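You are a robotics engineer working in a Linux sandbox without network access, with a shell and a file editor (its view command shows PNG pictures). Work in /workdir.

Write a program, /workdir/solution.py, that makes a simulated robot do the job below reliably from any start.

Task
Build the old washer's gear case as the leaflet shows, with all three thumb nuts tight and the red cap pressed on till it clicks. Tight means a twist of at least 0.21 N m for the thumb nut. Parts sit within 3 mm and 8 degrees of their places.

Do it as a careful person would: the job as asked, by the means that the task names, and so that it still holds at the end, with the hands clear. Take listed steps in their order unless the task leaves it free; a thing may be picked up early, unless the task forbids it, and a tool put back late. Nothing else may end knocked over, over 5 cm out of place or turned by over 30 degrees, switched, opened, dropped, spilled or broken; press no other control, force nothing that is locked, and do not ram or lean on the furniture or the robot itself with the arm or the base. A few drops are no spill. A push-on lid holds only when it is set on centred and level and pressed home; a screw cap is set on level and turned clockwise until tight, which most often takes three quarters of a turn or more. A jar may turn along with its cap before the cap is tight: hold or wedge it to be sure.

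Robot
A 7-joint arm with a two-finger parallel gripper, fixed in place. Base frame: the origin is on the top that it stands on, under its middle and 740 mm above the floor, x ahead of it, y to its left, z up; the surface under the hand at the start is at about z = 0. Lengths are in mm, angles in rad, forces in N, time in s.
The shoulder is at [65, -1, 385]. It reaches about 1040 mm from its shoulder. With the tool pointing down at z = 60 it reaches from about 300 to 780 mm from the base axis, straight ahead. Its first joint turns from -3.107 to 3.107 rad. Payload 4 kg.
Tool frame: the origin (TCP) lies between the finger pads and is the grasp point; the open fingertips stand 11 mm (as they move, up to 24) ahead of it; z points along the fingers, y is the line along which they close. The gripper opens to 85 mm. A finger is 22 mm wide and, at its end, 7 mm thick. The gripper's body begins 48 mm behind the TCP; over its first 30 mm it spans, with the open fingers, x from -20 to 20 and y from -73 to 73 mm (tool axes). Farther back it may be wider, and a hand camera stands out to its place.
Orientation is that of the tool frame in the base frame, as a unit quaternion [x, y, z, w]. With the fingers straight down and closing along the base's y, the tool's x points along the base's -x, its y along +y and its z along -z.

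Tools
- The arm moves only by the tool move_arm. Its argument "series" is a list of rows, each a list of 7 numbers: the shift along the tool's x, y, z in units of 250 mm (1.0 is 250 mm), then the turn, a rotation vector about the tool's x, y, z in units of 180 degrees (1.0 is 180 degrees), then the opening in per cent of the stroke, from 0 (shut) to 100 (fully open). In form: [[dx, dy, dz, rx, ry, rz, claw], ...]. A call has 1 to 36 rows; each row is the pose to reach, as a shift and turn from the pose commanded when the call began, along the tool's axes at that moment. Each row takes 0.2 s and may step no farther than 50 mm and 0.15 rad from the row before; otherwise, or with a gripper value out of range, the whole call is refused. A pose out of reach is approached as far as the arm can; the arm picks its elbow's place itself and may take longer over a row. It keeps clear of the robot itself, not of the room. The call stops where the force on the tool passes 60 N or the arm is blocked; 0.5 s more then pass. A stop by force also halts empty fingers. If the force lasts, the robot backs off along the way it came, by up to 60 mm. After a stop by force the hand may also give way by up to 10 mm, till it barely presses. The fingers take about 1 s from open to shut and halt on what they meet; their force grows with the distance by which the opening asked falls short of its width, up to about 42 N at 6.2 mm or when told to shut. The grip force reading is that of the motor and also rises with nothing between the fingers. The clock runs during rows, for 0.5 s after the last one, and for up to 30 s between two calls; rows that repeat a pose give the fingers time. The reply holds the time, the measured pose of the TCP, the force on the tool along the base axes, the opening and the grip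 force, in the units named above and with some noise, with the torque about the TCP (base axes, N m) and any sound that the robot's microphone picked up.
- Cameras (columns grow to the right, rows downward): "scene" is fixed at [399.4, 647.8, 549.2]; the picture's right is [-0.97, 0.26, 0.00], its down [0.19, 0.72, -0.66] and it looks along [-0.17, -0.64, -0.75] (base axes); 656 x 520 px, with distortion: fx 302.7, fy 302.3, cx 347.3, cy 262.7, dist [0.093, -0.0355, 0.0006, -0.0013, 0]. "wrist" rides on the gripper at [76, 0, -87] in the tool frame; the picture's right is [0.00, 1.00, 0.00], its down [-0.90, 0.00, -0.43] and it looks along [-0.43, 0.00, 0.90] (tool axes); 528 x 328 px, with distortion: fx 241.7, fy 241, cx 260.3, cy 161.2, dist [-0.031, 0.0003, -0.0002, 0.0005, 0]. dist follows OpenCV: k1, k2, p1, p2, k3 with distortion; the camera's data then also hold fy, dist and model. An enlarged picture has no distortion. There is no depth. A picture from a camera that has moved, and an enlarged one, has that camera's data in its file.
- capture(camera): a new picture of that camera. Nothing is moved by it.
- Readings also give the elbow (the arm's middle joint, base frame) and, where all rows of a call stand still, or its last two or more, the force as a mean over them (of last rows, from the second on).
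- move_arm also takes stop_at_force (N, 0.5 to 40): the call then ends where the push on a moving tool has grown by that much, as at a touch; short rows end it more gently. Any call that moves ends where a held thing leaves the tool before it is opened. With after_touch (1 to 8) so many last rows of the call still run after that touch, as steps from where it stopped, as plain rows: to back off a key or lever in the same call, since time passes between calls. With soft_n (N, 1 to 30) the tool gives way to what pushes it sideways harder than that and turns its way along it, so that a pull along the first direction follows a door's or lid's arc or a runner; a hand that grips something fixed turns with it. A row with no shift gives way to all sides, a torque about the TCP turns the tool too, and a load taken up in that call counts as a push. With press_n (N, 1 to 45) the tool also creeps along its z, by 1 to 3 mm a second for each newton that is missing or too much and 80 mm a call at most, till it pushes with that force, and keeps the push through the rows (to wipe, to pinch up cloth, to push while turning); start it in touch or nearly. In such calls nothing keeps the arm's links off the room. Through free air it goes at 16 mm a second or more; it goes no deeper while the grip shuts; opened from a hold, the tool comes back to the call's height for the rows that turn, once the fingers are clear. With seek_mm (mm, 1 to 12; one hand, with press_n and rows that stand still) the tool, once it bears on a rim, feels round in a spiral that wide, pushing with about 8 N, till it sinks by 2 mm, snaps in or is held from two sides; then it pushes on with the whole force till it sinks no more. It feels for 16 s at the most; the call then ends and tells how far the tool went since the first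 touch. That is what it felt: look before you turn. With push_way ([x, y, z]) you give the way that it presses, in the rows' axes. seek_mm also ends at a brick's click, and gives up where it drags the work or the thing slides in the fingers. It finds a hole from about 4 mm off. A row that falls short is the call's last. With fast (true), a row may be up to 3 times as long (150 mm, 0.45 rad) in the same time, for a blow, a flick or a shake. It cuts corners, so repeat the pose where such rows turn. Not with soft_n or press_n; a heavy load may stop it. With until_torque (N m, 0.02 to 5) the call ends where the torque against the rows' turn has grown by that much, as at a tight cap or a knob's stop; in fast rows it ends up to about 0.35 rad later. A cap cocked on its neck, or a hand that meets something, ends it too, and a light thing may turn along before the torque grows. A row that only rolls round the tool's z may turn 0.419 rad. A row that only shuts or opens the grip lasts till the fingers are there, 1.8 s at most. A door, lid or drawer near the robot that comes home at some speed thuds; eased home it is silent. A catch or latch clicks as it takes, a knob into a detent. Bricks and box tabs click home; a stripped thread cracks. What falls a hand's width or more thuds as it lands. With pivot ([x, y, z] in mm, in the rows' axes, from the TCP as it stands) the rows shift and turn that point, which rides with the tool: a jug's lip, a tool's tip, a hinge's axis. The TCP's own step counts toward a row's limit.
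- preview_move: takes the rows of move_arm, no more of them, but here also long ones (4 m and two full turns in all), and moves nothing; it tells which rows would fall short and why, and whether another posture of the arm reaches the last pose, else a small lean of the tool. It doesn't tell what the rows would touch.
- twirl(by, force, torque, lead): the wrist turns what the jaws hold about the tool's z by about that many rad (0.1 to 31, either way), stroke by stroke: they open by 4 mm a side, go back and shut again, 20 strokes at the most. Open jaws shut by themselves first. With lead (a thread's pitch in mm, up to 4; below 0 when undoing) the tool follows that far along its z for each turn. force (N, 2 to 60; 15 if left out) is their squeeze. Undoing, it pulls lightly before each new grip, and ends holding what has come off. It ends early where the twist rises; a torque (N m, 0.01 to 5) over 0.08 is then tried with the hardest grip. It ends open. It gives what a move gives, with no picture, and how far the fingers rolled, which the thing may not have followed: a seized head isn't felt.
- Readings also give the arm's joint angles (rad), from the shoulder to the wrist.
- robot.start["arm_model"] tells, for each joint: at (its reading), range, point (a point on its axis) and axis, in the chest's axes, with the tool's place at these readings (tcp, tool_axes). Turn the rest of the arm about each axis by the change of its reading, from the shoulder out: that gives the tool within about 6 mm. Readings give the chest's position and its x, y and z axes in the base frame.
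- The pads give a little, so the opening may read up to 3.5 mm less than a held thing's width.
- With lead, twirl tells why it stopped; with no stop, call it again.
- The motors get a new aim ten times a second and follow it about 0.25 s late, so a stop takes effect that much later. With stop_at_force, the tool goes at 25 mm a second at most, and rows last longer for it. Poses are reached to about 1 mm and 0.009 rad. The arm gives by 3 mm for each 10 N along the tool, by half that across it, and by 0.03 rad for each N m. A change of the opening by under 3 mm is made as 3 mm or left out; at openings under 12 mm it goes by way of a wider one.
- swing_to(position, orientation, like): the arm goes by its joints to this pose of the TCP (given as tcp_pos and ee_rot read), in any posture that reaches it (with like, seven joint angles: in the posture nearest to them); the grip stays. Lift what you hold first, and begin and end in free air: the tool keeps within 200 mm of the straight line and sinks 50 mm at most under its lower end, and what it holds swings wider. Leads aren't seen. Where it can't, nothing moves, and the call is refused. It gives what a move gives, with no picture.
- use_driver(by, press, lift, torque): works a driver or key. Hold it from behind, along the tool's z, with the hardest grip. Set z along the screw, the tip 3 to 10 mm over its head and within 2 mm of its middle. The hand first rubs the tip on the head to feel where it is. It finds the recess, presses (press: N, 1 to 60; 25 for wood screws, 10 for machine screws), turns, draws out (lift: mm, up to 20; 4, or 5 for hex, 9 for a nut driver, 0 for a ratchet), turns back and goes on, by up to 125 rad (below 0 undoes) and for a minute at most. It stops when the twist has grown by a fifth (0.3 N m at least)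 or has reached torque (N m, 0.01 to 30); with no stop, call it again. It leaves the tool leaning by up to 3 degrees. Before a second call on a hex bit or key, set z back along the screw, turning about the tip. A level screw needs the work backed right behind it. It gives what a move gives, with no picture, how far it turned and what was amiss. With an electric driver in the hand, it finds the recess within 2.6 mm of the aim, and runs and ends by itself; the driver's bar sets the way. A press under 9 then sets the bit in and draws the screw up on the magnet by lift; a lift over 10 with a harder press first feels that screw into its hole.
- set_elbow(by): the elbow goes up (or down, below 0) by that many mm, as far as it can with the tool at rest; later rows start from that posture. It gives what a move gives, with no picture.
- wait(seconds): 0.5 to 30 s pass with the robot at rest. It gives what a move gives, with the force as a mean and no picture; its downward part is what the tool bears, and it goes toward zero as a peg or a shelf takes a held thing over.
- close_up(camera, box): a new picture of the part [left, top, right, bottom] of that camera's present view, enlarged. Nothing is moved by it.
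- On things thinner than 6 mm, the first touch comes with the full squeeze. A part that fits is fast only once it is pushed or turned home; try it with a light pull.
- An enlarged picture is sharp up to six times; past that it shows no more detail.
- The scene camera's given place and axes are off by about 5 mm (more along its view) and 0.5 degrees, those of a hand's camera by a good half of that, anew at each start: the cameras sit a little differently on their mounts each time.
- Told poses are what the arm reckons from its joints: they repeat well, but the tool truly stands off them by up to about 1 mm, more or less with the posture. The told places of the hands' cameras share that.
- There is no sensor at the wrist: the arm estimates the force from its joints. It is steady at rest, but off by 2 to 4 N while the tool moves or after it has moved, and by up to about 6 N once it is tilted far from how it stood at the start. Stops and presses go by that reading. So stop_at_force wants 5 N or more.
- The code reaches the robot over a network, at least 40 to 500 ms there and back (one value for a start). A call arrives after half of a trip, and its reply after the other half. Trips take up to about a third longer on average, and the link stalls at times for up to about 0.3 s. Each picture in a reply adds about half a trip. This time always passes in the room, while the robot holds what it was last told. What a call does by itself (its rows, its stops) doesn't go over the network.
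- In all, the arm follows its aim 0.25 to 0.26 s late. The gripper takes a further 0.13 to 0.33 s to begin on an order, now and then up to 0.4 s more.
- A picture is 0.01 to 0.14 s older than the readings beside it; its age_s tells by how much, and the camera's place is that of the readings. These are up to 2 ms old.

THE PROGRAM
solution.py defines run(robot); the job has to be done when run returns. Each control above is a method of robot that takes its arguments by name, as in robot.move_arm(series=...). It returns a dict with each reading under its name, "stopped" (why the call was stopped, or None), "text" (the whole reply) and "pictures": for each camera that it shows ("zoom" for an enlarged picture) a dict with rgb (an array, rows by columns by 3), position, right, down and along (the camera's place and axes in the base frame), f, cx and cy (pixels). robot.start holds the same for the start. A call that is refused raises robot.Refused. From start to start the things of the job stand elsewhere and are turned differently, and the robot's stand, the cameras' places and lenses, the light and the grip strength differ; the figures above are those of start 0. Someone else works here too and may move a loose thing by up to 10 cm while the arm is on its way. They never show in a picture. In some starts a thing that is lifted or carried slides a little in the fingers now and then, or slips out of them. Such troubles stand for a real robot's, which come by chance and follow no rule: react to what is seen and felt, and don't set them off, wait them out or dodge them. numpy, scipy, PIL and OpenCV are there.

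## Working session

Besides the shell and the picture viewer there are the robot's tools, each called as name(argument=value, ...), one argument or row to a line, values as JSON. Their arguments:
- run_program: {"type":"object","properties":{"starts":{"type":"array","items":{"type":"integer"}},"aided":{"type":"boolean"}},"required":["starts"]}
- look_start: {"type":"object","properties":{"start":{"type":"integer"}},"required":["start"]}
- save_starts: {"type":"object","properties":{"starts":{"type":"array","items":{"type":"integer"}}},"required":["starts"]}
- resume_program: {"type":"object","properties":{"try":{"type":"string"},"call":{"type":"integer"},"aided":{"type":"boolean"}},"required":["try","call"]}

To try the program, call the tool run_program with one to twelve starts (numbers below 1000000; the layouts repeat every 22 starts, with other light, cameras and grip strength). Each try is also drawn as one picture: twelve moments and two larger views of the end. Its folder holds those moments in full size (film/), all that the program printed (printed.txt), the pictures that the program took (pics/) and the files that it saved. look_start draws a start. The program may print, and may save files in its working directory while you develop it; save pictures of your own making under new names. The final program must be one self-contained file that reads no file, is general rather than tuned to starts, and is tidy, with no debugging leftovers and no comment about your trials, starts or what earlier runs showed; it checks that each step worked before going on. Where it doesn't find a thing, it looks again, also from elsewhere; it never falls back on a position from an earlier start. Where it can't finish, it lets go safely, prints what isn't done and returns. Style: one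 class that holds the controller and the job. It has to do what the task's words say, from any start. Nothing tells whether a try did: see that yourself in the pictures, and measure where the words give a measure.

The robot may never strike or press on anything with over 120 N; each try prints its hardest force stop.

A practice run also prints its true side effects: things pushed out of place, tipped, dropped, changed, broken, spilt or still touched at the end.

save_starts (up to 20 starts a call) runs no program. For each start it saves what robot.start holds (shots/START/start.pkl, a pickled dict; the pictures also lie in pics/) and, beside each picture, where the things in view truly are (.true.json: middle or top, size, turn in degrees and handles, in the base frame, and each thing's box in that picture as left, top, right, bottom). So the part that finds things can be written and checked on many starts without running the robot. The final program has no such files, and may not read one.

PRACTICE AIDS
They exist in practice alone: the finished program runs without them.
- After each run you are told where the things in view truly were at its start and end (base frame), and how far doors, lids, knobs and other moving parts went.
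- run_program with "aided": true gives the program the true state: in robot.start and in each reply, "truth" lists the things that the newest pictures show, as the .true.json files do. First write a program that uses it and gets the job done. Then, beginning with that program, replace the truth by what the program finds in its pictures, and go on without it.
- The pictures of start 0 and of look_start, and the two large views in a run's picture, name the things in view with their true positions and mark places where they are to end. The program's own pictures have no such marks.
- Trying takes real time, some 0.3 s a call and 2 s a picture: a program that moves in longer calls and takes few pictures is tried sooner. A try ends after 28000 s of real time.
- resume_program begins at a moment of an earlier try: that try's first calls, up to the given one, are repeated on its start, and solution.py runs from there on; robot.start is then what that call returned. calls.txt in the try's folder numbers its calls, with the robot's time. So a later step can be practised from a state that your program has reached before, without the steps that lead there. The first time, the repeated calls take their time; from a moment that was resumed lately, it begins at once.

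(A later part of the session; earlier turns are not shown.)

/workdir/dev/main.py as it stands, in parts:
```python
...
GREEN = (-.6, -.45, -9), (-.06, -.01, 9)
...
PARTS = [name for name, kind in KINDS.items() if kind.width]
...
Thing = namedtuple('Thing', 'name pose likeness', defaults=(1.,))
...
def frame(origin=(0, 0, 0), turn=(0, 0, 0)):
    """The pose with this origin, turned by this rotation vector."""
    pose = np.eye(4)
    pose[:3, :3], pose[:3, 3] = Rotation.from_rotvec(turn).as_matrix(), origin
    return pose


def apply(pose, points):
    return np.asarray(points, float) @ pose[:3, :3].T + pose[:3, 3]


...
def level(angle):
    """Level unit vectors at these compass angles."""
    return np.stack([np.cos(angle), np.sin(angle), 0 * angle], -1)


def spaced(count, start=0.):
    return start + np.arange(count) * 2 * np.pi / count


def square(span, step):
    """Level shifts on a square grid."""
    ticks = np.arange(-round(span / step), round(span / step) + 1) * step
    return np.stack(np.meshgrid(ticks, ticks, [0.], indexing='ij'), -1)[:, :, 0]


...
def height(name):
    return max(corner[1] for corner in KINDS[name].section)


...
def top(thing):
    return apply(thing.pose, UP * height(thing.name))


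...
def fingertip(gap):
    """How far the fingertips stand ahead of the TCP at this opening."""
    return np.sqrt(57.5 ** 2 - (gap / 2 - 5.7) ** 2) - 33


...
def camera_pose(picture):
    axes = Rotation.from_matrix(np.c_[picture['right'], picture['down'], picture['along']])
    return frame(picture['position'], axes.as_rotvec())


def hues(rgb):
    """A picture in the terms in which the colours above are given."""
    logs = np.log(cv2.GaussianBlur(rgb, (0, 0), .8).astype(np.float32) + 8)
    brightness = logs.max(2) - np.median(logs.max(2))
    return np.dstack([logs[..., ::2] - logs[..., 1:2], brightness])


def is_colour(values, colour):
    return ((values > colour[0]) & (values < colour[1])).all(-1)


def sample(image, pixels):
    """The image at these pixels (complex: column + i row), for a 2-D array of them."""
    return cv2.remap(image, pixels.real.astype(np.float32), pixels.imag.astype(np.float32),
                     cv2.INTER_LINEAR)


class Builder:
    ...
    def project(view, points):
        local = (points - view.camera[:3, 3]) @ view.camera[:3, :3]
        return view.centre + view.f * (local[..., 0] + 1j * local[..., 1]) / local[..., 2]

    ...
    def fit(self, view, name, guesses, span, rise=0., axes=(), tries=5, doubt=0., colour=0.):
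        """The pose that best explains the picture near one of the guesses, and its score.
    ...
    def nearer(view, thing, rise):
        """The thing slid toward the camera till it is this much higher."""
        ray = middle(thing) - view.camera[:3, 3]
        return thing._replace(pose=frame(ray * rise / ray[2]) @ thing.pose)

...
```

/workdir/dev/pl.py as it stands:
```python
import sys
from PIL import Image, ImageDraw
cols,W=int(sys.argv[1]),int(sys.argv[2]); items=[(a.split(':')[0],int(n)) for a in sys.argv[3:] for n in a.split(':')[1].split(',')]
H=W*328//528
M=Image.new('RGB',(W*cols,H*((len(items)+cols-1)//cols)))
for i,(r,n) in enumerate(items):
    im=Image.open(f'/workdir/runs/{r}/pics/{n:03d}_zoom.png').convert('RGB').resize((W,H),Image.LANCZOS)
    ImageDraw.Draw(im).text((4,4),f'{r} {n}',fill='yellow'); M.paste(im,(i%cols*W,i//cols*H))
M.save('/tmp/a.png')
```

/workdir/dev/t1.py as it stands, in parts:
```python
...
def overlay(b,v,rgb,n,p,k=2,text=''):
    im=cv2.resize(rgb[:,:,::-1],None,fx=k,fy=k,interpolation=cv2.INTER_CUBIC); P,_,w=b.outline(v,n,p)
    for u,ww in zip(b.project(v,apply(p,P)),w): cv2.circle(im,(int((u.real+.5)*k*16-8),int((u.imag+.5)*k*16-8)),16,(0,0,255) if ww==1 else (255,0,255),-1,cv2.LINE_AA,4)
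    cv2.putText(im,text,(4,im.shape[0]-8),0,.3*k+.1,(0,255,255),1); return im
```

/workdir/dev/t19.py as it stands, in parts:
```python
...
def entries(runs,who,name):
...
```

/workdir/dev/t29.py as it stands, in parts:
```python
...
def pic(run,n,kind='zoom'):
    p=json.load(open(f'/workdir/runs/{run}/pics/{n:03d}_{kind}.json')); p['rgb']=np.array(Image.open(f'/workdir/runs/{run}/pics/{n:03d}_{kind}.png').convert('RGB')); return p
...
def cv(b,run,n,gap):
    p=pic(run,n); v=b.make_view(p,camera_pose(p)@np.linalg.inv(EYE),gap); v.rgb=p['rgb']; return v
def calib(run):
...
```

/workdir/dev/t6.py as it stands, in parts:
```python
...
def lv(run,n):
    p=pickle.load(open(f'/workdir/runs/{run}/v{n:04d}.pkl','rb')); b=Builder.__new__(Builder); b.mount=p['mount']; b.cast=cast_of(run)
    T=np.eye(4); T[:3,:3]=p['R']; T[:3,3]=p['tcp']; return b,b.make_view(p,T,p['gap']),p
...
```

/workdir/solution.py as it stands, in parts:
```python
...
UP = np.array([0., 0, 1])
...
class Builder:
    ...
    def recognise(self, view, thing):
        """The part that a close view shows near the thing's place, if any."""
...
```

View /tmp/a.png

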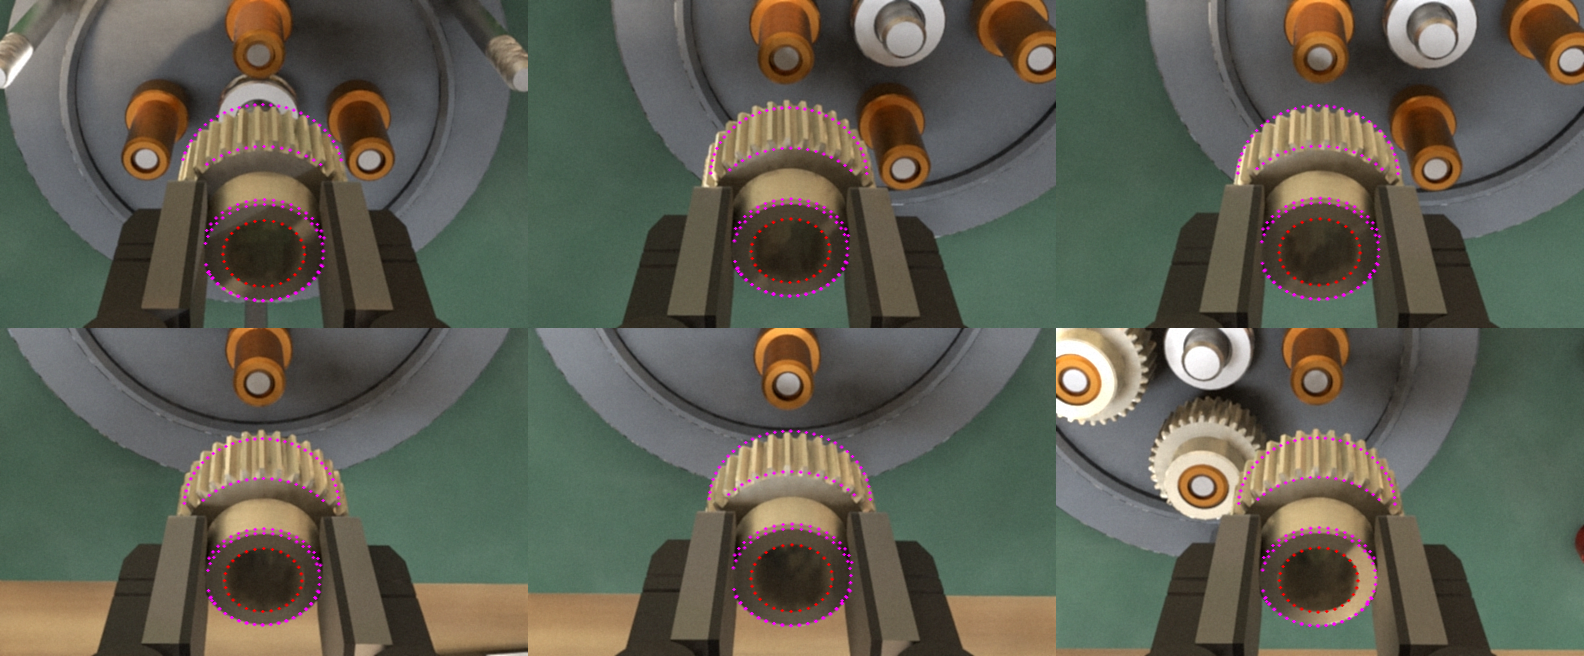

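```bash
cd /workdir && cat dev/t6.py | head -40; cat > dev/t35.py <<'EOF'
import sys; sys.path.insert(0,'/workdir/dev')
from t29 import *
np.set_printoptions(precision=1,suppress=True)
runs=['019','020','021','022','023','024','025','027','028','029','033','037']
for name in PARTS:
    D=[];big=[]
    for run,n,pos,ax,sc,d in entries(runs,'measure_held',name):
        try: b,v,p=lv(run,n)
        except Exception: continue
        loc=v.tool[:3,:3].T@d; a=v.tool[:3,:3].T@ax; sl=np.arctan2(a[0],-a[2])
        topd=loc+np.array([np.sin(sl),0,0])*height(name)
        if abs(sl)>.5: continue
        D.append([*topd,sl,sc])
        if abs(loc[2])>2.2: big.append(f'{run[:3]}_{run[9:]}:{n} x{topd[0]:.1f} z{loc[2]:.1f} s{sl:.2f} {sc:.2f}')
    D=np.array(D); print(name,len(D),'median',np.median(D,0).round(2).tolist(),'mad',(1.48*np.median(abs(D-np.median(D,0)),0)).round(2).tolist()); print('   ',' | '.join(big[:40]))
EOF
time python dev/t35.py
```

```text
import sys,re,time,pickle,glob; sys.path.insert(0,'/workdir/dev')
from main import *
from t1 import overlay
_C={}
def cast_of(run):
    if run not in _C:
        _C[run]=np.zeros(3)
        for l in open(f'/workdir/runs/{run}/log.txt'):
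            if l.startswith('#'): n=int(l.split()[0][1:])
            m=re.match(r'   fit measure_base base \[(.*?)\]',l)
            if m:
                b,v,p=lv(run,n-2); g=b.project(v,np.array(eval(m[1]))+UP*PLATE+47*level(spaced(40))); _C[run]=np.r_[np.median(sample(v.hues,g[None])[0,:,:2],0),0]; break
    return _C[run]
def lv(run,n):
    p=pickle.load(open(f'/workdir/runs/{run}/v{n:04d}.pkl','rb')); b=Builder.__new__(Builder); b.mount=p['mount']; b.cast=cast_of(run)
    T=np.eye(4); T[:3,:3]=p['R']; T[:3,3]=p['tcp']; return b,b.make_view(p,T,p['gap']),p
if __name__=='__main__':
  np.set_printoptions(precision=2,suppress=True)
  for run in sys.argv[3:]:
    for l in open(f'/workdir/runs/{run}/log.txt'):
        if l.startswith('#'): n=int(l.split()[0][1:])
        m=re.match(r'   fit (\w+) ([a-z ]+) \[(.*?)\].*score ([0-9.-]*).*d=\[(.*)\]',l)
        if not m or m.group(1)!=sys.argv[1] or m.group(2) not in sys.argv[2].split(','): continue
        name=m.group(2); pos=np.array(eval(m.group(3))); d=np.array(eval(m.group(5)))
        b,v,p=lv(run,n); t0=time.time()
        if m.group(1)=='pick': g=frame(pos-d); pose,sc=b.fit(v,name,[g],11,rise=10)
        else:
            g=v.tool@p['held'][1]; pose,sc=b.fit(v,name,[g],6,rise=6,axes=[.1*v.tool[:3,1]]+[.1*v.tool[:3,0]]*(name=='ring'),doubt=.02)
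        print(run[4:],n,name,'old',m.group(4),d,'new %.2f'%sc,(pose-g)[:3,3],pose[:2,2],'%.1fs'%(time.time()-t0))Traceback (most recent call last):
  File "/workdir/dev/t35.py", line 10, in <module>
    loc=v.tool[:3,:3].T@d; a=v.tool[:3,:3].T@ax; sl=np.arctan2(a[0],-a[2])
                             ~~~~~~~~~~~~~~~^~~
ValueError: matmul: Input operand 1 has a mismatch in its core dimension 0, with gufunc signature (n?,k),(k,m?)->(n?,m?) (size 2 is different from 3)

real	0m0.524s
user	0m0.655s
sys	0m0.067s
```

```bash
cd /workdir && sed -i 's/a=v.tool\[:3,:3\].T@ax;/a=v.tool[:3,:3].T@np.r_[ax[:2],np.sqrt(max(1-ax[:2]@ax[:2],0))];/' dev/t35.py && time python dev/t35.py; nproc
```

```text
bearing 142 median [0.29, 0.2, -0.1, 0.0, 0.75] mad [0.29, 0.3, 0.3, 0.0, 0.04]
    029_6609:46 x-3.1 z3.0 s-0.06 0.57
bush 362 median [0.42, 0.2, 0.0, 0.01, 0.77] mad [0.65, 0.3, 0.44, 0.01, 0.04]
    
planet 361 median [0.31, 0.0, -0.2, 0.01, 0.62] mad [0.34, 0.3, 0.44, 0.01, 0.06]
    029_6608:528 x-2.6 z3.7 s-0.03 0.69 | 033_11018:239 x-1.5 z2.7 s-0.04 0.59 | 037_13204:173 x-1.3 z4.1 s0.04 0.42
sun 338 median [0.6, 0.01, -0.04, 0.0, 0.42] mad [2.07, 0.29, 0.52, 0.02, 0.07]
    025_6601:309 x1.4 z-3.8 s-0.02 0.50 | 025_6601:380 x1.3 z-2.8 s-0.00 0.46 | 025_6608:237 x-3.4 z5.2 s-0.01 0.32 | 025_6612:240 x1.1 z2.8 s0.03 0.39 | 027_8801:513 x-5.2 z-2.6 s-0.10 0.33 | 027_8801:577 x14.8 z-6.6 s0.16 0.16 | 027_8802:414 x5.1 z3.0 s0.08 0.44 | 027_8803:380 x-2.0 z5.9 s0.01 0.40 | 027_8806:423 x25.8 z-9.3 s0.27 0.22 | 027_8806:429 x16.2 z-3.9 s0.18 0.18 | 027_8807:297 x3.5 z-2.9 s0.01 0.38 | 027_8814:478 x11.9 z-4.4 s0.13 0.18
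ring 54 median [0.13, -0.35, 0.0, 0.0, 0.48] mad [0.36, 0.42, 0.3, 0.0, 0.05]
    023_2217:283 x-0.7 z5.3 s-0.03 0.35 | 029_6606:292 x0.2 z2.6 s0.01 0.42
cover 64 median [0.07, -0.1, -0.1, 0.0, 0.65] mad [0.37, 0.3, 0.3, 0.0, 0.04]
    023_4400:377 x0.0 z2.8 s0.01 0.68 | 023_4424:327 x0.3 z2.9 s0.00 0.35 | 029_6606:317 x0.4 z5.8 s0.01 0.64
nut 146 median [2.24, 0.2, -0.4, 0.13, 0.63] mad [2.64, 0.3, 0.44, 0.18, 0.04]
    025_6612:384 x2.2 z-3.7 s0.13 0.60 | 028_6604:953 x0.4 z4.5 s0.20 0.46 | 029_6606:346 x-1.7 z5.2 s-0.01 0.44 | 033_11017:452 x-0.7 z4.9 s0.00 0.44
seal 42 median [-0.47, 0.09, 0.55, 0.01, 0.66] mad [0.34, 0.31, 0.52, 0.01, 0.04]
    
pulley 46 median [0.48, -0.05, -0.3, 0.0, 0.7] mad [0.35, 0.37, 0.3, 0.0, 0.05]
    023_4424:807 x-1.6 z3.3 s-0.03 0.01
cap 57 median [0.17, 0.2, 0.2, -0.0, 0.69] mad [0.49, 0.3, 0.3, 0.01, 0.06]
    020_1:416 x-3.6 z3.9 s-0.01 0.49 | 020_1:461 x-11.6 z11.4 s-0.26 0.12
2
real	1m8.583s
user	1m4.272s
sys	0m1.807s
```

```bash
cd /workdir && cat > dev/t36.py <<'EOF'
import sys; sys.path.insert(0,'/workdir/dev')
from t29 import *
np.set_printoptions(precision=2,suppress=True,linewidth=200)
def prof(b,v,exp,name='planet'):
    out=[];xs=[]
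    for dz in np.arange(-3,7.1,1):
        g=b.nearer(v,Thing(name,exp),-dz).pose
        pose,sc=b.fit(v,name,[g],2,0,[.1*v.tool[:3,1]]); out.append(sc)
        if dz==0: x=(v.tool[:3,:3].T@(top(Thing(name,pose))-top(Thing(name,exp))))
    return np.array(out),x
run='042_start15415'; b=calib(run)
print(np.arange(-3,7.1,1))
for n in (171,194,262,286,347,384):
    v=cv(b,run,n,21.5); print(n,*prof(b,v,v.tool@frame((0,0,fingertip(22)-8.5+26),(np.pi,0,0))))
ims=[]
for name,L in (('planet',[('029_start6608',528),('033_start11018',239),('037_start13204',173)]),('bearing',[('029_start6609',46)]),('nut',[('025_start6612',384),('029_start6606',346),('033_start11017',452)]),('cap',[('020_start1',416)])):
    E={(r,n):(pos,d) for r,n,pos,ax,sc,d in entries([r[:3] for r,n in L],'measure_held',name)}
    for r,n in L:
        b,v,p=lv(r,n); exp=v.tool@p['held'][1]; print(name,r,n,*prof(b,v,exp,name)); ims.append(cv2.resize(overlay(b,v,p['rgb'],name,exp,1),(396,246)))
cv2.imwrite('/tmp/a.png',np.vstack([np.hstack(ims[:4]),np.hstack(ims[4:])]))
EOF
time python dev/t36.py
```

```text
[-3. -2. -1.  0.  1.  2.  3.  4.  5.  6.  7.]
171 [0.52 0.52 0.53 0.5  0.45 0.45 0.43 0.41 0.34 0.32 0.27] [-0.99 -0.14  0.  ]
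194 [0.25 0.27 0.34 0.34 0.37 0.34 0.49 0.5  0.49 0.45 0.42] [ 1.52 -0.26 -0.02]
262 [0.49 0.51 0.52 0.52 0.49 0.5  0.48 0.44 0.32 0.31 0.31] [ 0.22 -0.22 -0.  ]
286 [0.33 0.29 0.39 0.38 0.36 0.36 0.54 0.55 0.52 0.48 0.45] [ 1.38 -0.18 -0.04]
347 [0.35 0.54 0.56 0.56 0.54 0.53 0.53 0.49 0.35 0.32 0.31] [ 0.36 -0.23  0.01]
384 [0.28 0.31 0.4  0.41 0.42 0.57 0.59 0.58 0.56 0.53 0.49] [ 1.17 -0.31 -0.02]
planet 029_start6608 528 [0.39 0.41 0.43 0.53 0.72 0.73 0.7  0.67 0.63 0.57 0.53] [-0.04  0.63  0.  ]
planet 033_start11018 239 [0.31 0.31 0.44 0.38 0.59 0.58 0.58 0.56 0.53 0.48 0.44] [ 1.56 -0.04 -0.02]
planet 037_start13204 173 [0.25 0.27 0.28 0.29 0.41 0.41 0.41 0.42 0.41 0.38 0.34] [ 1.27  0.39 -0.  ]
bearing 029_start6609 46 [0.46 0.53 0.55 0.57 0.56 0.57 0.57 0.57 0.55 0.52 0.48] [-0.09  0.15  0.01]
nut 025_start6612 384 [0.59 0.55 0.5  0.44 0.4  0.34 0.19 0.19 0.19 0.16 0.14] [-2.59 -0.   -0.37]
nut 029_start6606 346 [0.25 0.26 0.27 0.3  0.28 0.38 0.41 0.44 0.45 0.43 0.4 ] [ 2.09 -0.04 -0.01]
nut 033_start11017 452 [0.25 0.26 0.25 0.27 0.34 0.37 0.39 0.43 0.44 0.41 0.35] [ 0.01 -0.03  0.  ]
cap 020_start1 416 [0.4  0.45 0.47 0.5  0.5  0.49 0.49 0.48 0.47 0.44 0.37] [-0.72 -0.01  0.  ]
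real	0m11.223s
user	0m11.398s
sys	0m0.056s
```

View /tmp/a.png

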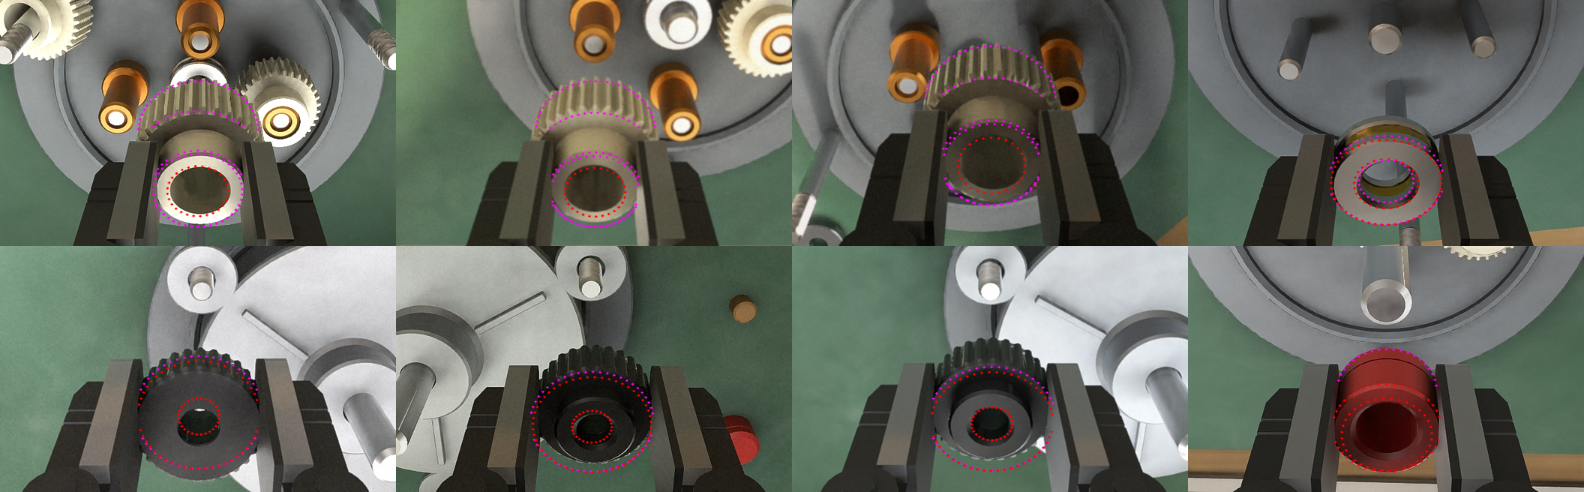

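```bash
cd /workdir && cat > dev/t37.py <<'EOF'
import sys; sys.path.insert(0,'/workdir/dev')
from t29 import *
np.set_printoptions(precision=2,suppress=True,linewidth=200)
run='042_start15415'; b=calib(run); print('cast',b.cast)
b.mat=frame((350,360,0),UP*np.pi/2); b.mat_size=np.array([300,760.]); b.refuted=[]
for n,xy in ((165,(215,465)),(188,(153,465)),(281,(91,465)),(377,(29,465)),(378,(29,465))):
    v=cv(b,run,n,39.6); t=Thing('planet',frame((*xy,8)))
    pose,sc=b.fit(v,'planet',[t.pose],11,12); r=b.recognise(v,t)
    print(n,(pose-t.pose)[:3,3],round(sc,2),'rec',r and ((r.pose-t.pose)[:3,3],r.pose[:3,2],round(r.likeness,2)))
ims=[]
for n in (171,262,347,194,286,384):
    p=pic(run,n); print(n,round(p['f']),round(p['cx']),round(p['cy']))
    im=cv2.resize(p['rgb'][90:320,160:370,::-1],None,fx=2.4,fy=2.4,interpolation=cv2.INTER_CUBIC); im=(255*(im/255.)**.7).astype(np.uint8); cv2.putText(im,str(n),(4,20),0,.7,(0,255,255),2); ims.append(im)
cv2.imwrite('/tmp/a.png',np.vstack([np.hstack(ims[:3]),np.hstack(ims[3:])]))
EOF
time python dev/t37.py; grep -n "^== \|^nut\|^bush\|x_" runs/033_start11017/log.txt | head -40; tail -25 runs/033_start11017/solution.py
```

```text
cast [-0.01  0.02  0.  ]
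165 [-0.54  0.86  1.16] 0.49 rec (array([-0.52,  0.26,  0.  ]), array([0., 0., 1.]), np.float64(0.41))
188 [-0.45  0.43  1.09] 0.4 rec (array([-1.21, -0.94,  0.92]), array([0.03, 0.05, 1.  ]), np.float64(0.39))
281 [-0.42  0.92  1.44] 0.38 rec (array([-1.07, -0.58,  0.84]), array([0.02, 0.04, 1.  ]), np.float64(0.36))
377 [-0.42  0.78  1.5 ] 0.38 rec (array([-1.19, -0.7 ,  0.87]), array([0.03, 0.04, 1.  ]), np.float64(0.32))
378 [-0.82  0.45  0.85] 0.48 rec (array([-0.81,  0.03,  0.  ]), array([0., 0., 1.]), np.float64(0.35))
171 733 251 120
262 728 251 125
347 733 251 123
194 736 250 126
286 729 251 128
384 736 250 126
26:== install 1 bearing at call 20 t=40 real=82
101:== install 2 bush at call 70 t=114 real=264
130:== install 3 bush at call 87 t=138 real=324
159:== install 4 bush at call 104 t=163 real=389
207:== install 5 bush at call 134 t=209 real=490
337:== install 6 planet at call 221 t=391 real=919
366:== install 7 planet at call 238 t=414 real=980
395:== install 8 planet at call 255 t=437 real=1054
459:== install 9 planet at call 297 t=503 real=1340
488:== install 10 sun at call 314 t=528 real=1427
517:== install 11 bearing at call 331 t=549 real=1501
578:== install 12 ring at call 375 t=602 real=1814
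618:== install 13 cover at call 397 t=640 real=1939
646:== install 14 nut at call 414 t=664 real=2027
676:== install 15 nut at call 432 t=691 real=2121
726:== install 16 nut at call 463 t=738 real=2255
1031:== end at call 664 t=1186 real=2848
def _pick(self, name):
    if getattr(_S, 'last_inst', 0) != _S.inst: _S.last_inst, _S.t_inst = _S.inst, _S.t
    if _S.t - _S.t_inst > 700: raise RuntimeError('dev time cap')
    _pick0(self, name)
    if not hasattr(_S, 'todo'):
        _S.rng = np.random.default_rng(int(_os.getcwd().split('start')[-1]) + _SEED)
        _S.todo = set(_S.rng.choice(np.arange(1, 17), 6, replace=False).tolist()); _log('TODO', _S.todo)
    if _S.inst not in _S.todo: return
    _S.todo.discard(_S.inst); rng = _S.rng; base = self.built[0].pose[:3, 3]
    self.withdraw()
    spot = self.goal[:3] + rng.uniform(0, .55) * (base - self.goal[:3])
    self.travel(np.r_[spot[:2], self.goal[2] + rng.uniform(0, 15), self.goal[3], 0])
    end = np.r_[base[:2], self.goal[2:]]; end[2] = max(end[2], self.clear_height(end), self.floor + 140)
    self.rise_to(end[2])
    self.opening = self.gap + 20
    with suppress(Setback):
        self.move(end, step=30)
    self.held = None; self.last_seen = self.tool[:3, 3].copy()
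    _log('DD', name, _r(spot, 0), _r(self.last_seen, 0))
    self.grip(self.opening)
    self.rise_to(self.goal[2] + 20)
    raise Setback('FD')
Builder.pick = _pick
Builder.fasten = lambda self, nuts: None
_SEED = 0
real	0m7.401s
user	0m7.606s
sys	0m0.088s
```

View /tmp/a.png

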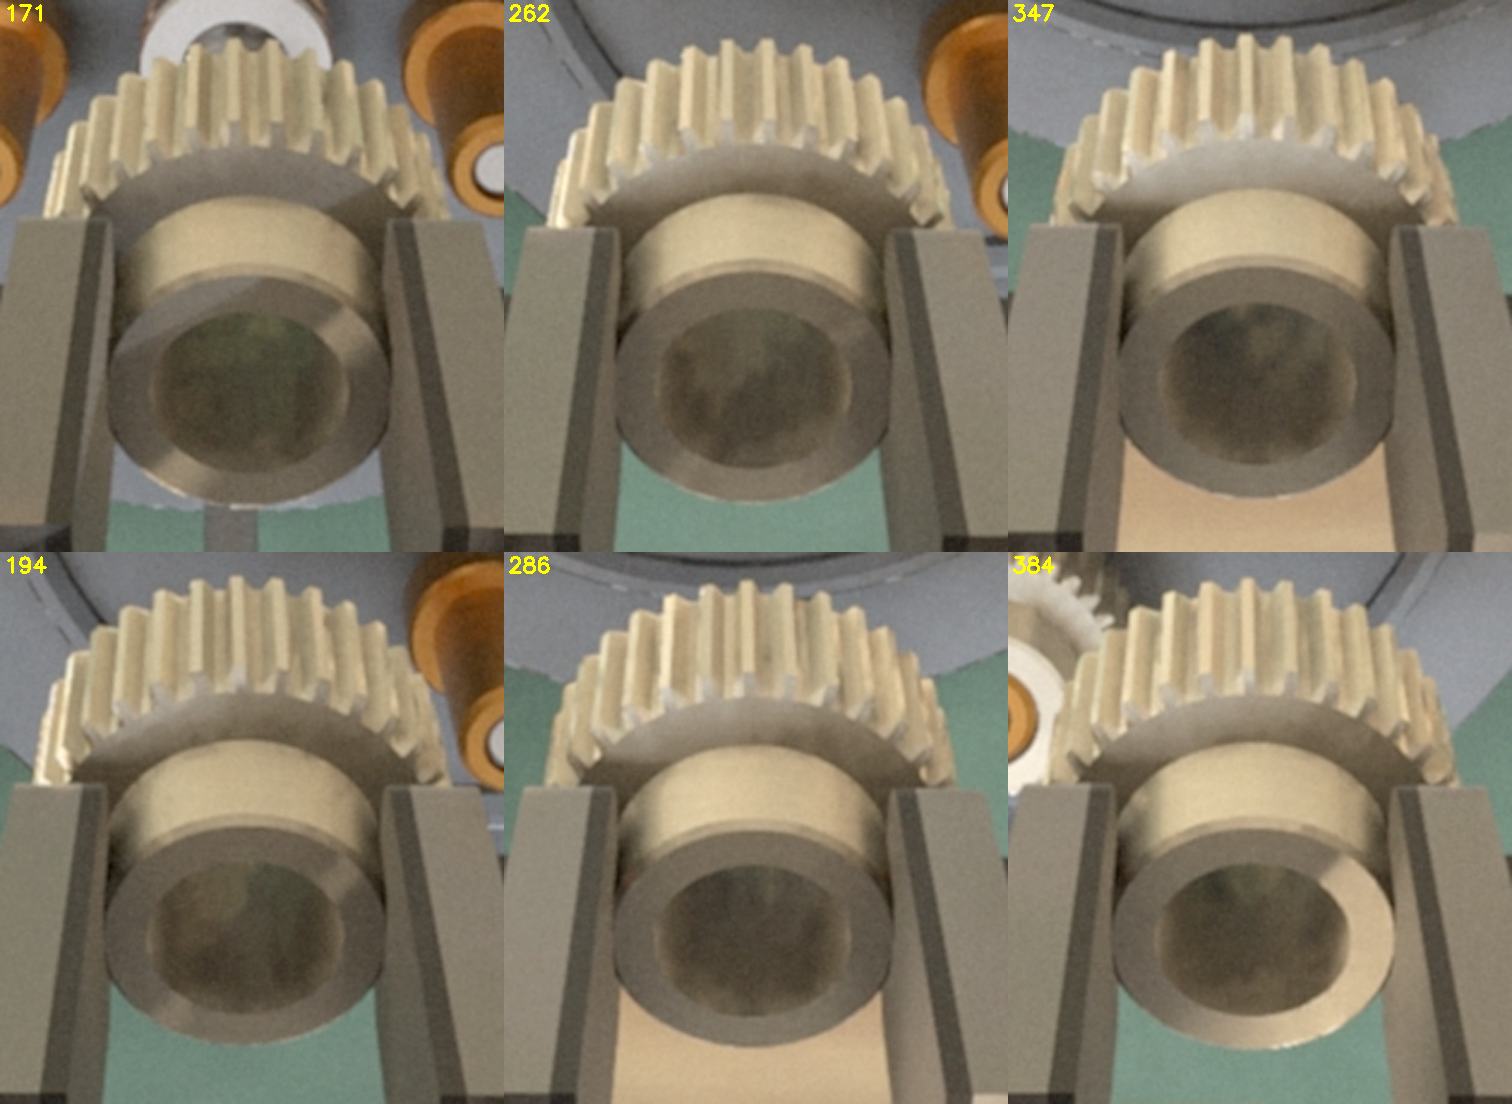

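```bash
cd /workdir && cat > dev/t38.py <<'EOF'
import sys; sys.path.insert(0,'/workdir/dev')
from t29 import *
np.set_printoptions(precision=3,suppress=True,linewidth=200)
R={}
for d in sorted(glob.glob('/workdir/runs/0[1-4]*_start*')):
    run=d.split('/')[-1]; s=run.split('start')[1]
    if s in R or not os.path.exists(d+'/pics/006_zoom.png') or not os.path.exists(d+'/pics/000_scene.png'): continue
    b=Builder.__new__(Builder); b.mount=np.eye(4); b.cast=np.zeros(3); p=pic(run,6)
    v=SimpleNamespace(camera=camera_pose(p),f=p['f'],centre=p['cx']+1j*p['cy'],hues=hues(p['rgb']))
    if abs(v.camera[0,3]-350)>80 or v.camera[2,3]<300: continue
    grey=np.median(sample(v.hues,b.project(v,np.array([350.5,345.5,22])+47*level(spaced(40)))[None])[0],0)[:2]
    med=np.median(v.hues.reshape(-1,3),0)[:2]
    q=pic(run,0,'scene'); cells=np.array([350,360,8.])+square(140,10)*(2.5,1,1)
    local=apply(np.linalg.inv(camera_pose(q)),cells); rays=(local[...,0]+1j*local[...,1])/local[...,2]; sp=abs(rays)**2; rays*=1+q['dist'][0]*sp+q['dist'][1]*sp**2
    px=q['f']*rays+q['cx']+1j*q['cy']; h=sample(hues(q['rgb']),px).reshape(-1,3); h=h[abs(h).sum(1)>0]
    g=is_colour(h,GREEN)&(h[:,:2].sum(1)<-.21)
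    R[s]=np.r_[grey,med,med-grey,np.median(h,0)[:2],g.mean()]
A=np.array(list(R.values())); print(len(A)); print('grey r b | med r b | diff | scene mat r b | share')
for q in (0,2,10,50,90,98,100): print(q,np.percentile(A,q,axis=0))
print('sd',A.std(0)); print(R['15409'])
for k in np.argsort(A[:,-1])[:6]: print(list(R)[k],A[k])
EOF
time python dev/t38.py
```

```text
65
grey r b | med r b | diff | scene mat r b | share
0 [-0.112 -0.06  -0.314 -0.24  -0.218 -0.193 -0.334 -0.243  0.612]
2 [-0.091 -0.06  -0.302 -0.231 -0.214 -0.192 -0.307 -0.23   0.623]
10 [-0.076 -0.024 -0.27  -0.2   -0.198 -0.185 -0.254 -0.196  0.651]
50 [-0.027  0.014 -0.216 -0.159 -0.189 -0.174 -0.204 -0.148  0.686]
90 [ 0.013  0.061 -0.18  -0.105 -0.18  -0.158 -0.168 -0.097  0.713]
98 [ 0.022  0.077 -0.159 -0.095 -0.164 -0.142 -0.133 -0.065  0.724]
100 [ 0.057  0.079 -0.134 -0.09  -0.156 -0.131 -0.13  -0.054  0.73 ]
sd [0.033 0.034 0.036 0.035 0.01  0.012 0.042 0.039 0.025]
[-0.112  0.075 -0.314 -0.101 -0.202 -0.175 -0.215 -0.137  0.694]
15400 [-0.011 -0.023 -0.212 -0.173 -0.201 -0.15  -0.18  -0.142  0.612]
13219 [-0.037  0.018 -0.225 -0.148 -0.188 -0.166 -0.168 -0.143  0.622]
8822 [-0.031  0.013 -0.204 -0.168 -0.174 -0.181 -0.211 -0.132  0.627]
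11004 [ 0.057 -0.016 -0.134 -0.178 -0.191 -0.161 -0.174 -0.11   0.629]
8815 [-0.022  0.009 -0.213 -0.157 -0.19  -0.166 -0.204 -0.127  0.642]
6602 [-0.006  0.032 -0.216 -0.099 -0.21  -0.131 -0.285 -0.054  0.648]
real	0m4.635s
user	0m4.298s
sys	0m0.160s
```

```bash
cd /workdir && sed -n 676,726p runs/033_start11017/log.txt | cut -c1-190; grep -n "#34[0-9]\|#33[5-9]" -A2 runs/029_start6606/log.txt | cut -c1-190 | grep -v "move_arm" | head -30
```

```text
== install 15 nut at call 432 t=691 real=2121
#433 t=694 r=4 move_arm[11] travel<locate  p=[635.1, 471.2, 81.4] F=[-0.6, -1.5, 1.6] T=[0.14, -0.02, 0.14] gap=33.4 gf=0.1 j7=0.48 
#434 t=694 close_up look<locate {'box': [203, 137, 323, 212]}
   fit recognise nut [635.33, 472.74, 8.84] axis [0.0, 0.0] head 0.0 score 0.68 tint [0.84, 0.0] d=[0.2, 1.1, 1.4]
  -> locate nut 635,472,7 0.80 => nut 635,472,7 0.63
#435 t=696 r=2 move_arm[4] travel<pick  p=[633.6, 471.1, 82.7] F=[-0.5, -2.2, -0.7] T=[0.32, -0.17, 0.23] gap=38.4 gf=0.0 j7=0.35 
#436 t=698 r=3 move_arm[10] pick<_pick {'stop_at_force': 10} p=[633.3, 470.4, 37.4] F=[-0.8, -1.9, 2.7] T=[0.14, -0.07, 0.06] gap=38.4 gf=0.1 j7=0.36 
#437 t=700 r=3 move_arm[1] grip<pick  p=[633.2, 470.4, 37.3] F=[-0.2, -1.3, 1.3] T=[0.12, -0.06, 0.08] gap=27.7 gf=40.4 j7=0.36 
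  -> pick None
#438 t=700 r=2 move_arm[2] withdraw<_pick  p=[633.0, 470.0, 88.6] F=[-0.5, -0.9, -0.1] T=[0.17, -0.14, 0.09] gap=27.7 gf=41.4 j7=0.35 
#439 t=702 r=3 move_arm[4] travel<_pick  p=[607.9, 459.0, 94.0] F=[-0.5, -1.1, 0.1] T=[0.23, -0.13, 0.12] gap=27.7 gf=40.9 j7=0.29 
#440 t=703 r=2 move_arm[2] _pick<install  p=[608.0, 459.6, 160.6] F=[-1.2, -1.0, 1.8] T=[0.27, -0.09, 0.1] gap=27.7 gf=41.3 j7=0.28 
#441 t=706 r=7 move_arm[10] _pick<install  p=[350.7, 345.6, 161.7] F=[0.6, 0.5, 0.5] T=[-0.1, 0.1, 0.06] gap=47.5 gf=0.0 j7=0.29 heard: thud
DD nut [608.0, 459.0, 81.0] [351.0, 346.0, 162.0]
#442 t=706 r=1 move_arm[1] grip<_pick  p=[350.2, 345.8, 161.4] F=[0.7, 0.0, 0.1] T=[-0.02, 0.11, 0.05] gap=47.5 gf=0.0 j7=0.29 
#443 t=707 r=1 move_arm[1] _pick<install  p=[350.3, 345.6, 180.7] F=[0.0, -0.8, 0.7] T=[0.15, 0.07, -0.06] gap=47.5 gf=0.0 j7=0.27 
#444 t=710 r=3 move_arm[10] travel<overview  p=[350.8, 366.0, 292.7] F=[0.1, -0.3, -0.6] T=[0.01, -0.08, -0.14] gap=85.1 gf=0.1 j7=0.76 
#445 t=710 close_up look<overview {'box': [107, 0, 419, 194]}
  -> take_stock cap 490,264,7 0.68; nut 685,472,7 0.69; nut 462,382,7 0.66; pulley 28,344,7 0.81; seal 23,265,7 0.80
  -> search None
#446 t=713 r=4 move_arm[8] travel<locate  p=[462.9, 381.9, 116.9] F=[-1.2, -2.1, 1.5] T=[0.24, -0.16, 0.08] gap=33.8 gf=0.1 j7=0.94 
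#447 t=713 close_up look<locate {'box': [211, 111, 315, 176]}
   fit recognise nut [463.95, 381.42, 3.07] axis [0.0, 0.0] head 0.0 score 0.57 tint [0.83, 0.0] d=[1.5, -0.6, -4.4]
  -> locate nut 462,382,7 0.66 => nut 464,383,7 0.52
#448 t=716 r=4 move_arm[10] travel<pick  p=[463.7, 383.0, 116.8] F=[-0.2, -0.8, 1.4] T=[0.06, -0.01, 0.1] gap=38.0 gf=0.1 j7=0.21 
#449 t=720 r=5 move_arm[17] pick<_pick {'stop_at_force': 10} p=[463.4, 383.2, 35.7] F=[-0.8, -2.0, 1.2] T=[0.18, -0.08, 0.12] gap=38.0 gf=0.0 j7=0.24 
#450 t=722 r=10 move_arm[1] grip<pick  p=[463.4, 383.2, 35.9] F=[-0.8, -2.0, 1.5] T=[0.17, -0.07, 0.13] gap=27.0 gf=41.2 j7=0.24 
  -> pick None
#451 t=726 r=13 move_arm[16] travel<sight  p=[288.6, 375.7, 157.6] F=[-1.0, 0.0, 0.9] T=[0.1, -0.08, 0.04] gap=27.0 gf=40.5 j7=0.69 
#452 t=726 close_up look<sight {'box': [175, 130, 354, 241]}
   fit measure_held nut [288.29, 375.43, 124.33] axis [-0.0, -0.002] head 52.3 score 0.44 tint [0.95, 0.52] d=[-0.3, -0.7, -4.9]
   fit measure_held nut [288.3, 375.78, 124.63] axis [-0.0, -0.01] head 52.3 score 0.44 tint [0.95, 0.52] d=[-0.3, 3.1, -5.2]
   fit sight pin tip [288.87, 380.75, 75.48] axis [0.0, 0.0] head 0.0 score 0.71 tint [1.0, 1.0] d=[-0.0, -0.3, 0.0]
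  -> sight None
#453 t=727 r=3 move_arm[1] start_on<put_on  p=[288.6, 381.1, 157.5] F=[-0.3, -2.9, 1.4] T=[0.41, -0.01, 0.14] gap=27.0 gf=40.6 j7=0.68 
#454 t=729 r=5 move_arm[8] start_on<put_on {'stop_at_force': 10} p=[289.4, 380.9, 122.1] F=[0.2, -0.1, 2.2] T=[-0.02, 0.05, 0.01] gap=27.0 gf=40.5 j7=0.71 
#455 t=730 r=2 move_arm[1] start_on<put_on  p=[289.3, 381.2, 116.7] F=[-0.7, -0.7, 1.1] T=[0.12, -0.12, -0.08] gap=27.0 gf=40.9 j7=0.71 
#456 t=731 r=3 move_arm[3] start_on<put_on  p=[289.1, 381.3, 110.5] F=[-0.5, 0.2, 1.9] T=[0.01, -0.17, 0.06] gap=27.0 gf=40.9 j7=0.71 
  -> start_on True
#457 t=733 r=15 move_arm[4] slide_down<put_on {'stop_at_force': 12} p=[288.8, 381.6, 100.3] F=[-0.6, -3.5, 3.2] T=[0.56, 0.03, 0.14] gap=27.0 gf=41.0 j7=0.71 stopped in row 4: the force on t
#458 t=734 r=12 move_arm[2] slide_down<put_on {'stop_at_force': 12} p=[288.8, 381.7, 100.3] F=[-1.7, -5.6, 11.6] T=[0.51, 0.08, 0.11] gap=27.0 gf=40.5 j7=0.71 
  -> slide_down False
#459 t=735 r=10 move_arm[1] release<let_go  p=[288.8, 381.7, 100.3] F=[-0.8, -4.0, 5.3] T=[0.57, 0.04, 0.13] gap=27.0 gf=41.1 j7=0.71 
#460 t=736 r=8 move_arm[1] grip<release  p=[289.1, 381.5, 99.3] F=[-1.9, -2.3, 1.2] T=[0.37, -0.2, 0.14] gap=33.1 gf=0.0 j7=0.71 
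#461 t=737 r=2 move_arm[2] let_go<put_on  p=[289.0, 381.7, 152.7] F=[0.4, -2.4, 0.2] T=[0.32, 0.09, -0.01] gap=33.1 gf=0.0 j7=0.69 
  -> put_on None
#462 t=738 r=2 move_arm[3] travel<height_on  p=[289.0, 381.3, 151.4] F=[-0.3, -0.4, 0.7] T=[0.0, 0.0, 0.07] gap=33.1 gf=0.1 j7=0.69 
#463 t=738 close_up look<height_on {'box': [209, 129, 318, 197]}
   fit height_on nut [289.23, 381.25, 67.92] axis [-0.003, -0.006] head -0.0 score 0.43 tint [0.89, 0.46] d=[0.4, 0.5, 3.4]
  -> height_on 3.4339596920515874
== install 16 nut at call 463 t=738 real=2255
524-DD nut [473.0, 410.0, 161.0] 0.5
528:#339 t=485 close_up look<overview {'box': [108, 2, 418, 195]}
529-  -> take_stock cap 490,264,7 0.70; nut 635,471,7 0.81; nut 684,471,7 0.76; nut 429,445,7 0.73; pulley 28,344,7 0.82; seal 24,265,7 0.80
530-  -> search None
532:#341 t=488 close_up look<locate {'box': [216, 118, 315, 179]}
533-   fit recognise nut [428.49, 444.94, 2.4] axis [0.0, 0.0] head 0.0 score 0.54 tint [0.82, 0.0] d=[-0.2, -0.0, -4.9]
534-  -> locate nut 429,445,7 0.73 => nut 428,447,7 0.49
538-  -> pick None
540:#346 t=496 close_up look<sight {'box': [182, 137, 352, 242]}
541-   fit measure_held nut [412.17, 373.83, 124.38] axis [0.0, -0.005] head 0.0 score 0.44 tint [0.98, 0.53] d=[0.8, -1.6, -5.2]
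542-   fit measure_held nut [412.17, 373.83, 124.39] axis [0.0, -0.006] head 0.0 score 0.44 tint [0.98, 0.53] d=[0.8, 2.0, -6.3]
--
549-  -> start_on True
```

```bash
cd /workdir && python dev/pl.py 6 264 042_start15415:580,590,600,610,612,614,616,622,624,632,634,643,645,647,650,658,668,677,679,682,684,697,705,714,716,718,720,729,743,751,753,755,757,766,769,771,778,788,790,904,906,908; cat dev/x_nut.py | head -30
```

```text
def _truth(self):
    r = self.robot.capture(camera='wrist')
    t = r['truth']; t = t['things'] if isinstance(t, dict) else t
    return [(x['name'][:5], x['centre'], x['yaw'], x['tilt']) for x in t if x['name'] in ('thumb nut', 'gear case cover', 'gear case base')]
_screw0 = Builder.screw
def _screw(self, *a, **k):
    out = _screw0(self, *a, **k); _log('XX', _r(a[0].pose[:2, 3], 0), _r(a[1:3], 2), out, _truth(self)); return out
Builder.screw = _screw
def _drops(self, number):
    rng = np.random.default_rng(number)
    base, post, *pegs = self.built
    stage = number % 3
    if stage:
        self.install('bearing', over(post, 0), post)
        bushes = [self.install('bush', over(pin, 0), pin) for pin in pegs[:2 + stage // 2]]
        if stage == 2:
            for bush in bushes[:2]: self.install('planet', over(bush, 10), bush)
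    names = ['sun', 'bush', 'planet', 'cap', 'bearing', 'nut', 'seal', 'planet', 'nut', 'pulley', 'cover', 'ring']
    spots = [(260, 460), (330, 470), (400, 460), (250, 260), (440, 260), (560, 370), (90, 400), (700, 380), (160, 410), (130, 250), (160, 320), (600, 300)]
    on_base = rng.choice(10, 2, replace=False).tolist() + [10 + number % 2]
    for k, name in enumerate(names):
        try:
            self.regroup(); self.tried = []
            thing = min((t for t in self.loose if t.name == name and t.pose[2, 2] == 1 and t.likeness != .999), key=lambda t: np.linalg.norm(middle(t) - middle(base)))
            keep, COUNTS[name] = COUNTS[name], 0
            try: self.pick(name)
            finally: COUNTS[name] = keep
            spot = np.array(spots[k], float) if k not in on_base else base.pose[:2, 3] + rng.uniform(-55, 55, 2)
            lean = rng.uniform(.5, 1.) * (radius(name) < 20) + .1
```

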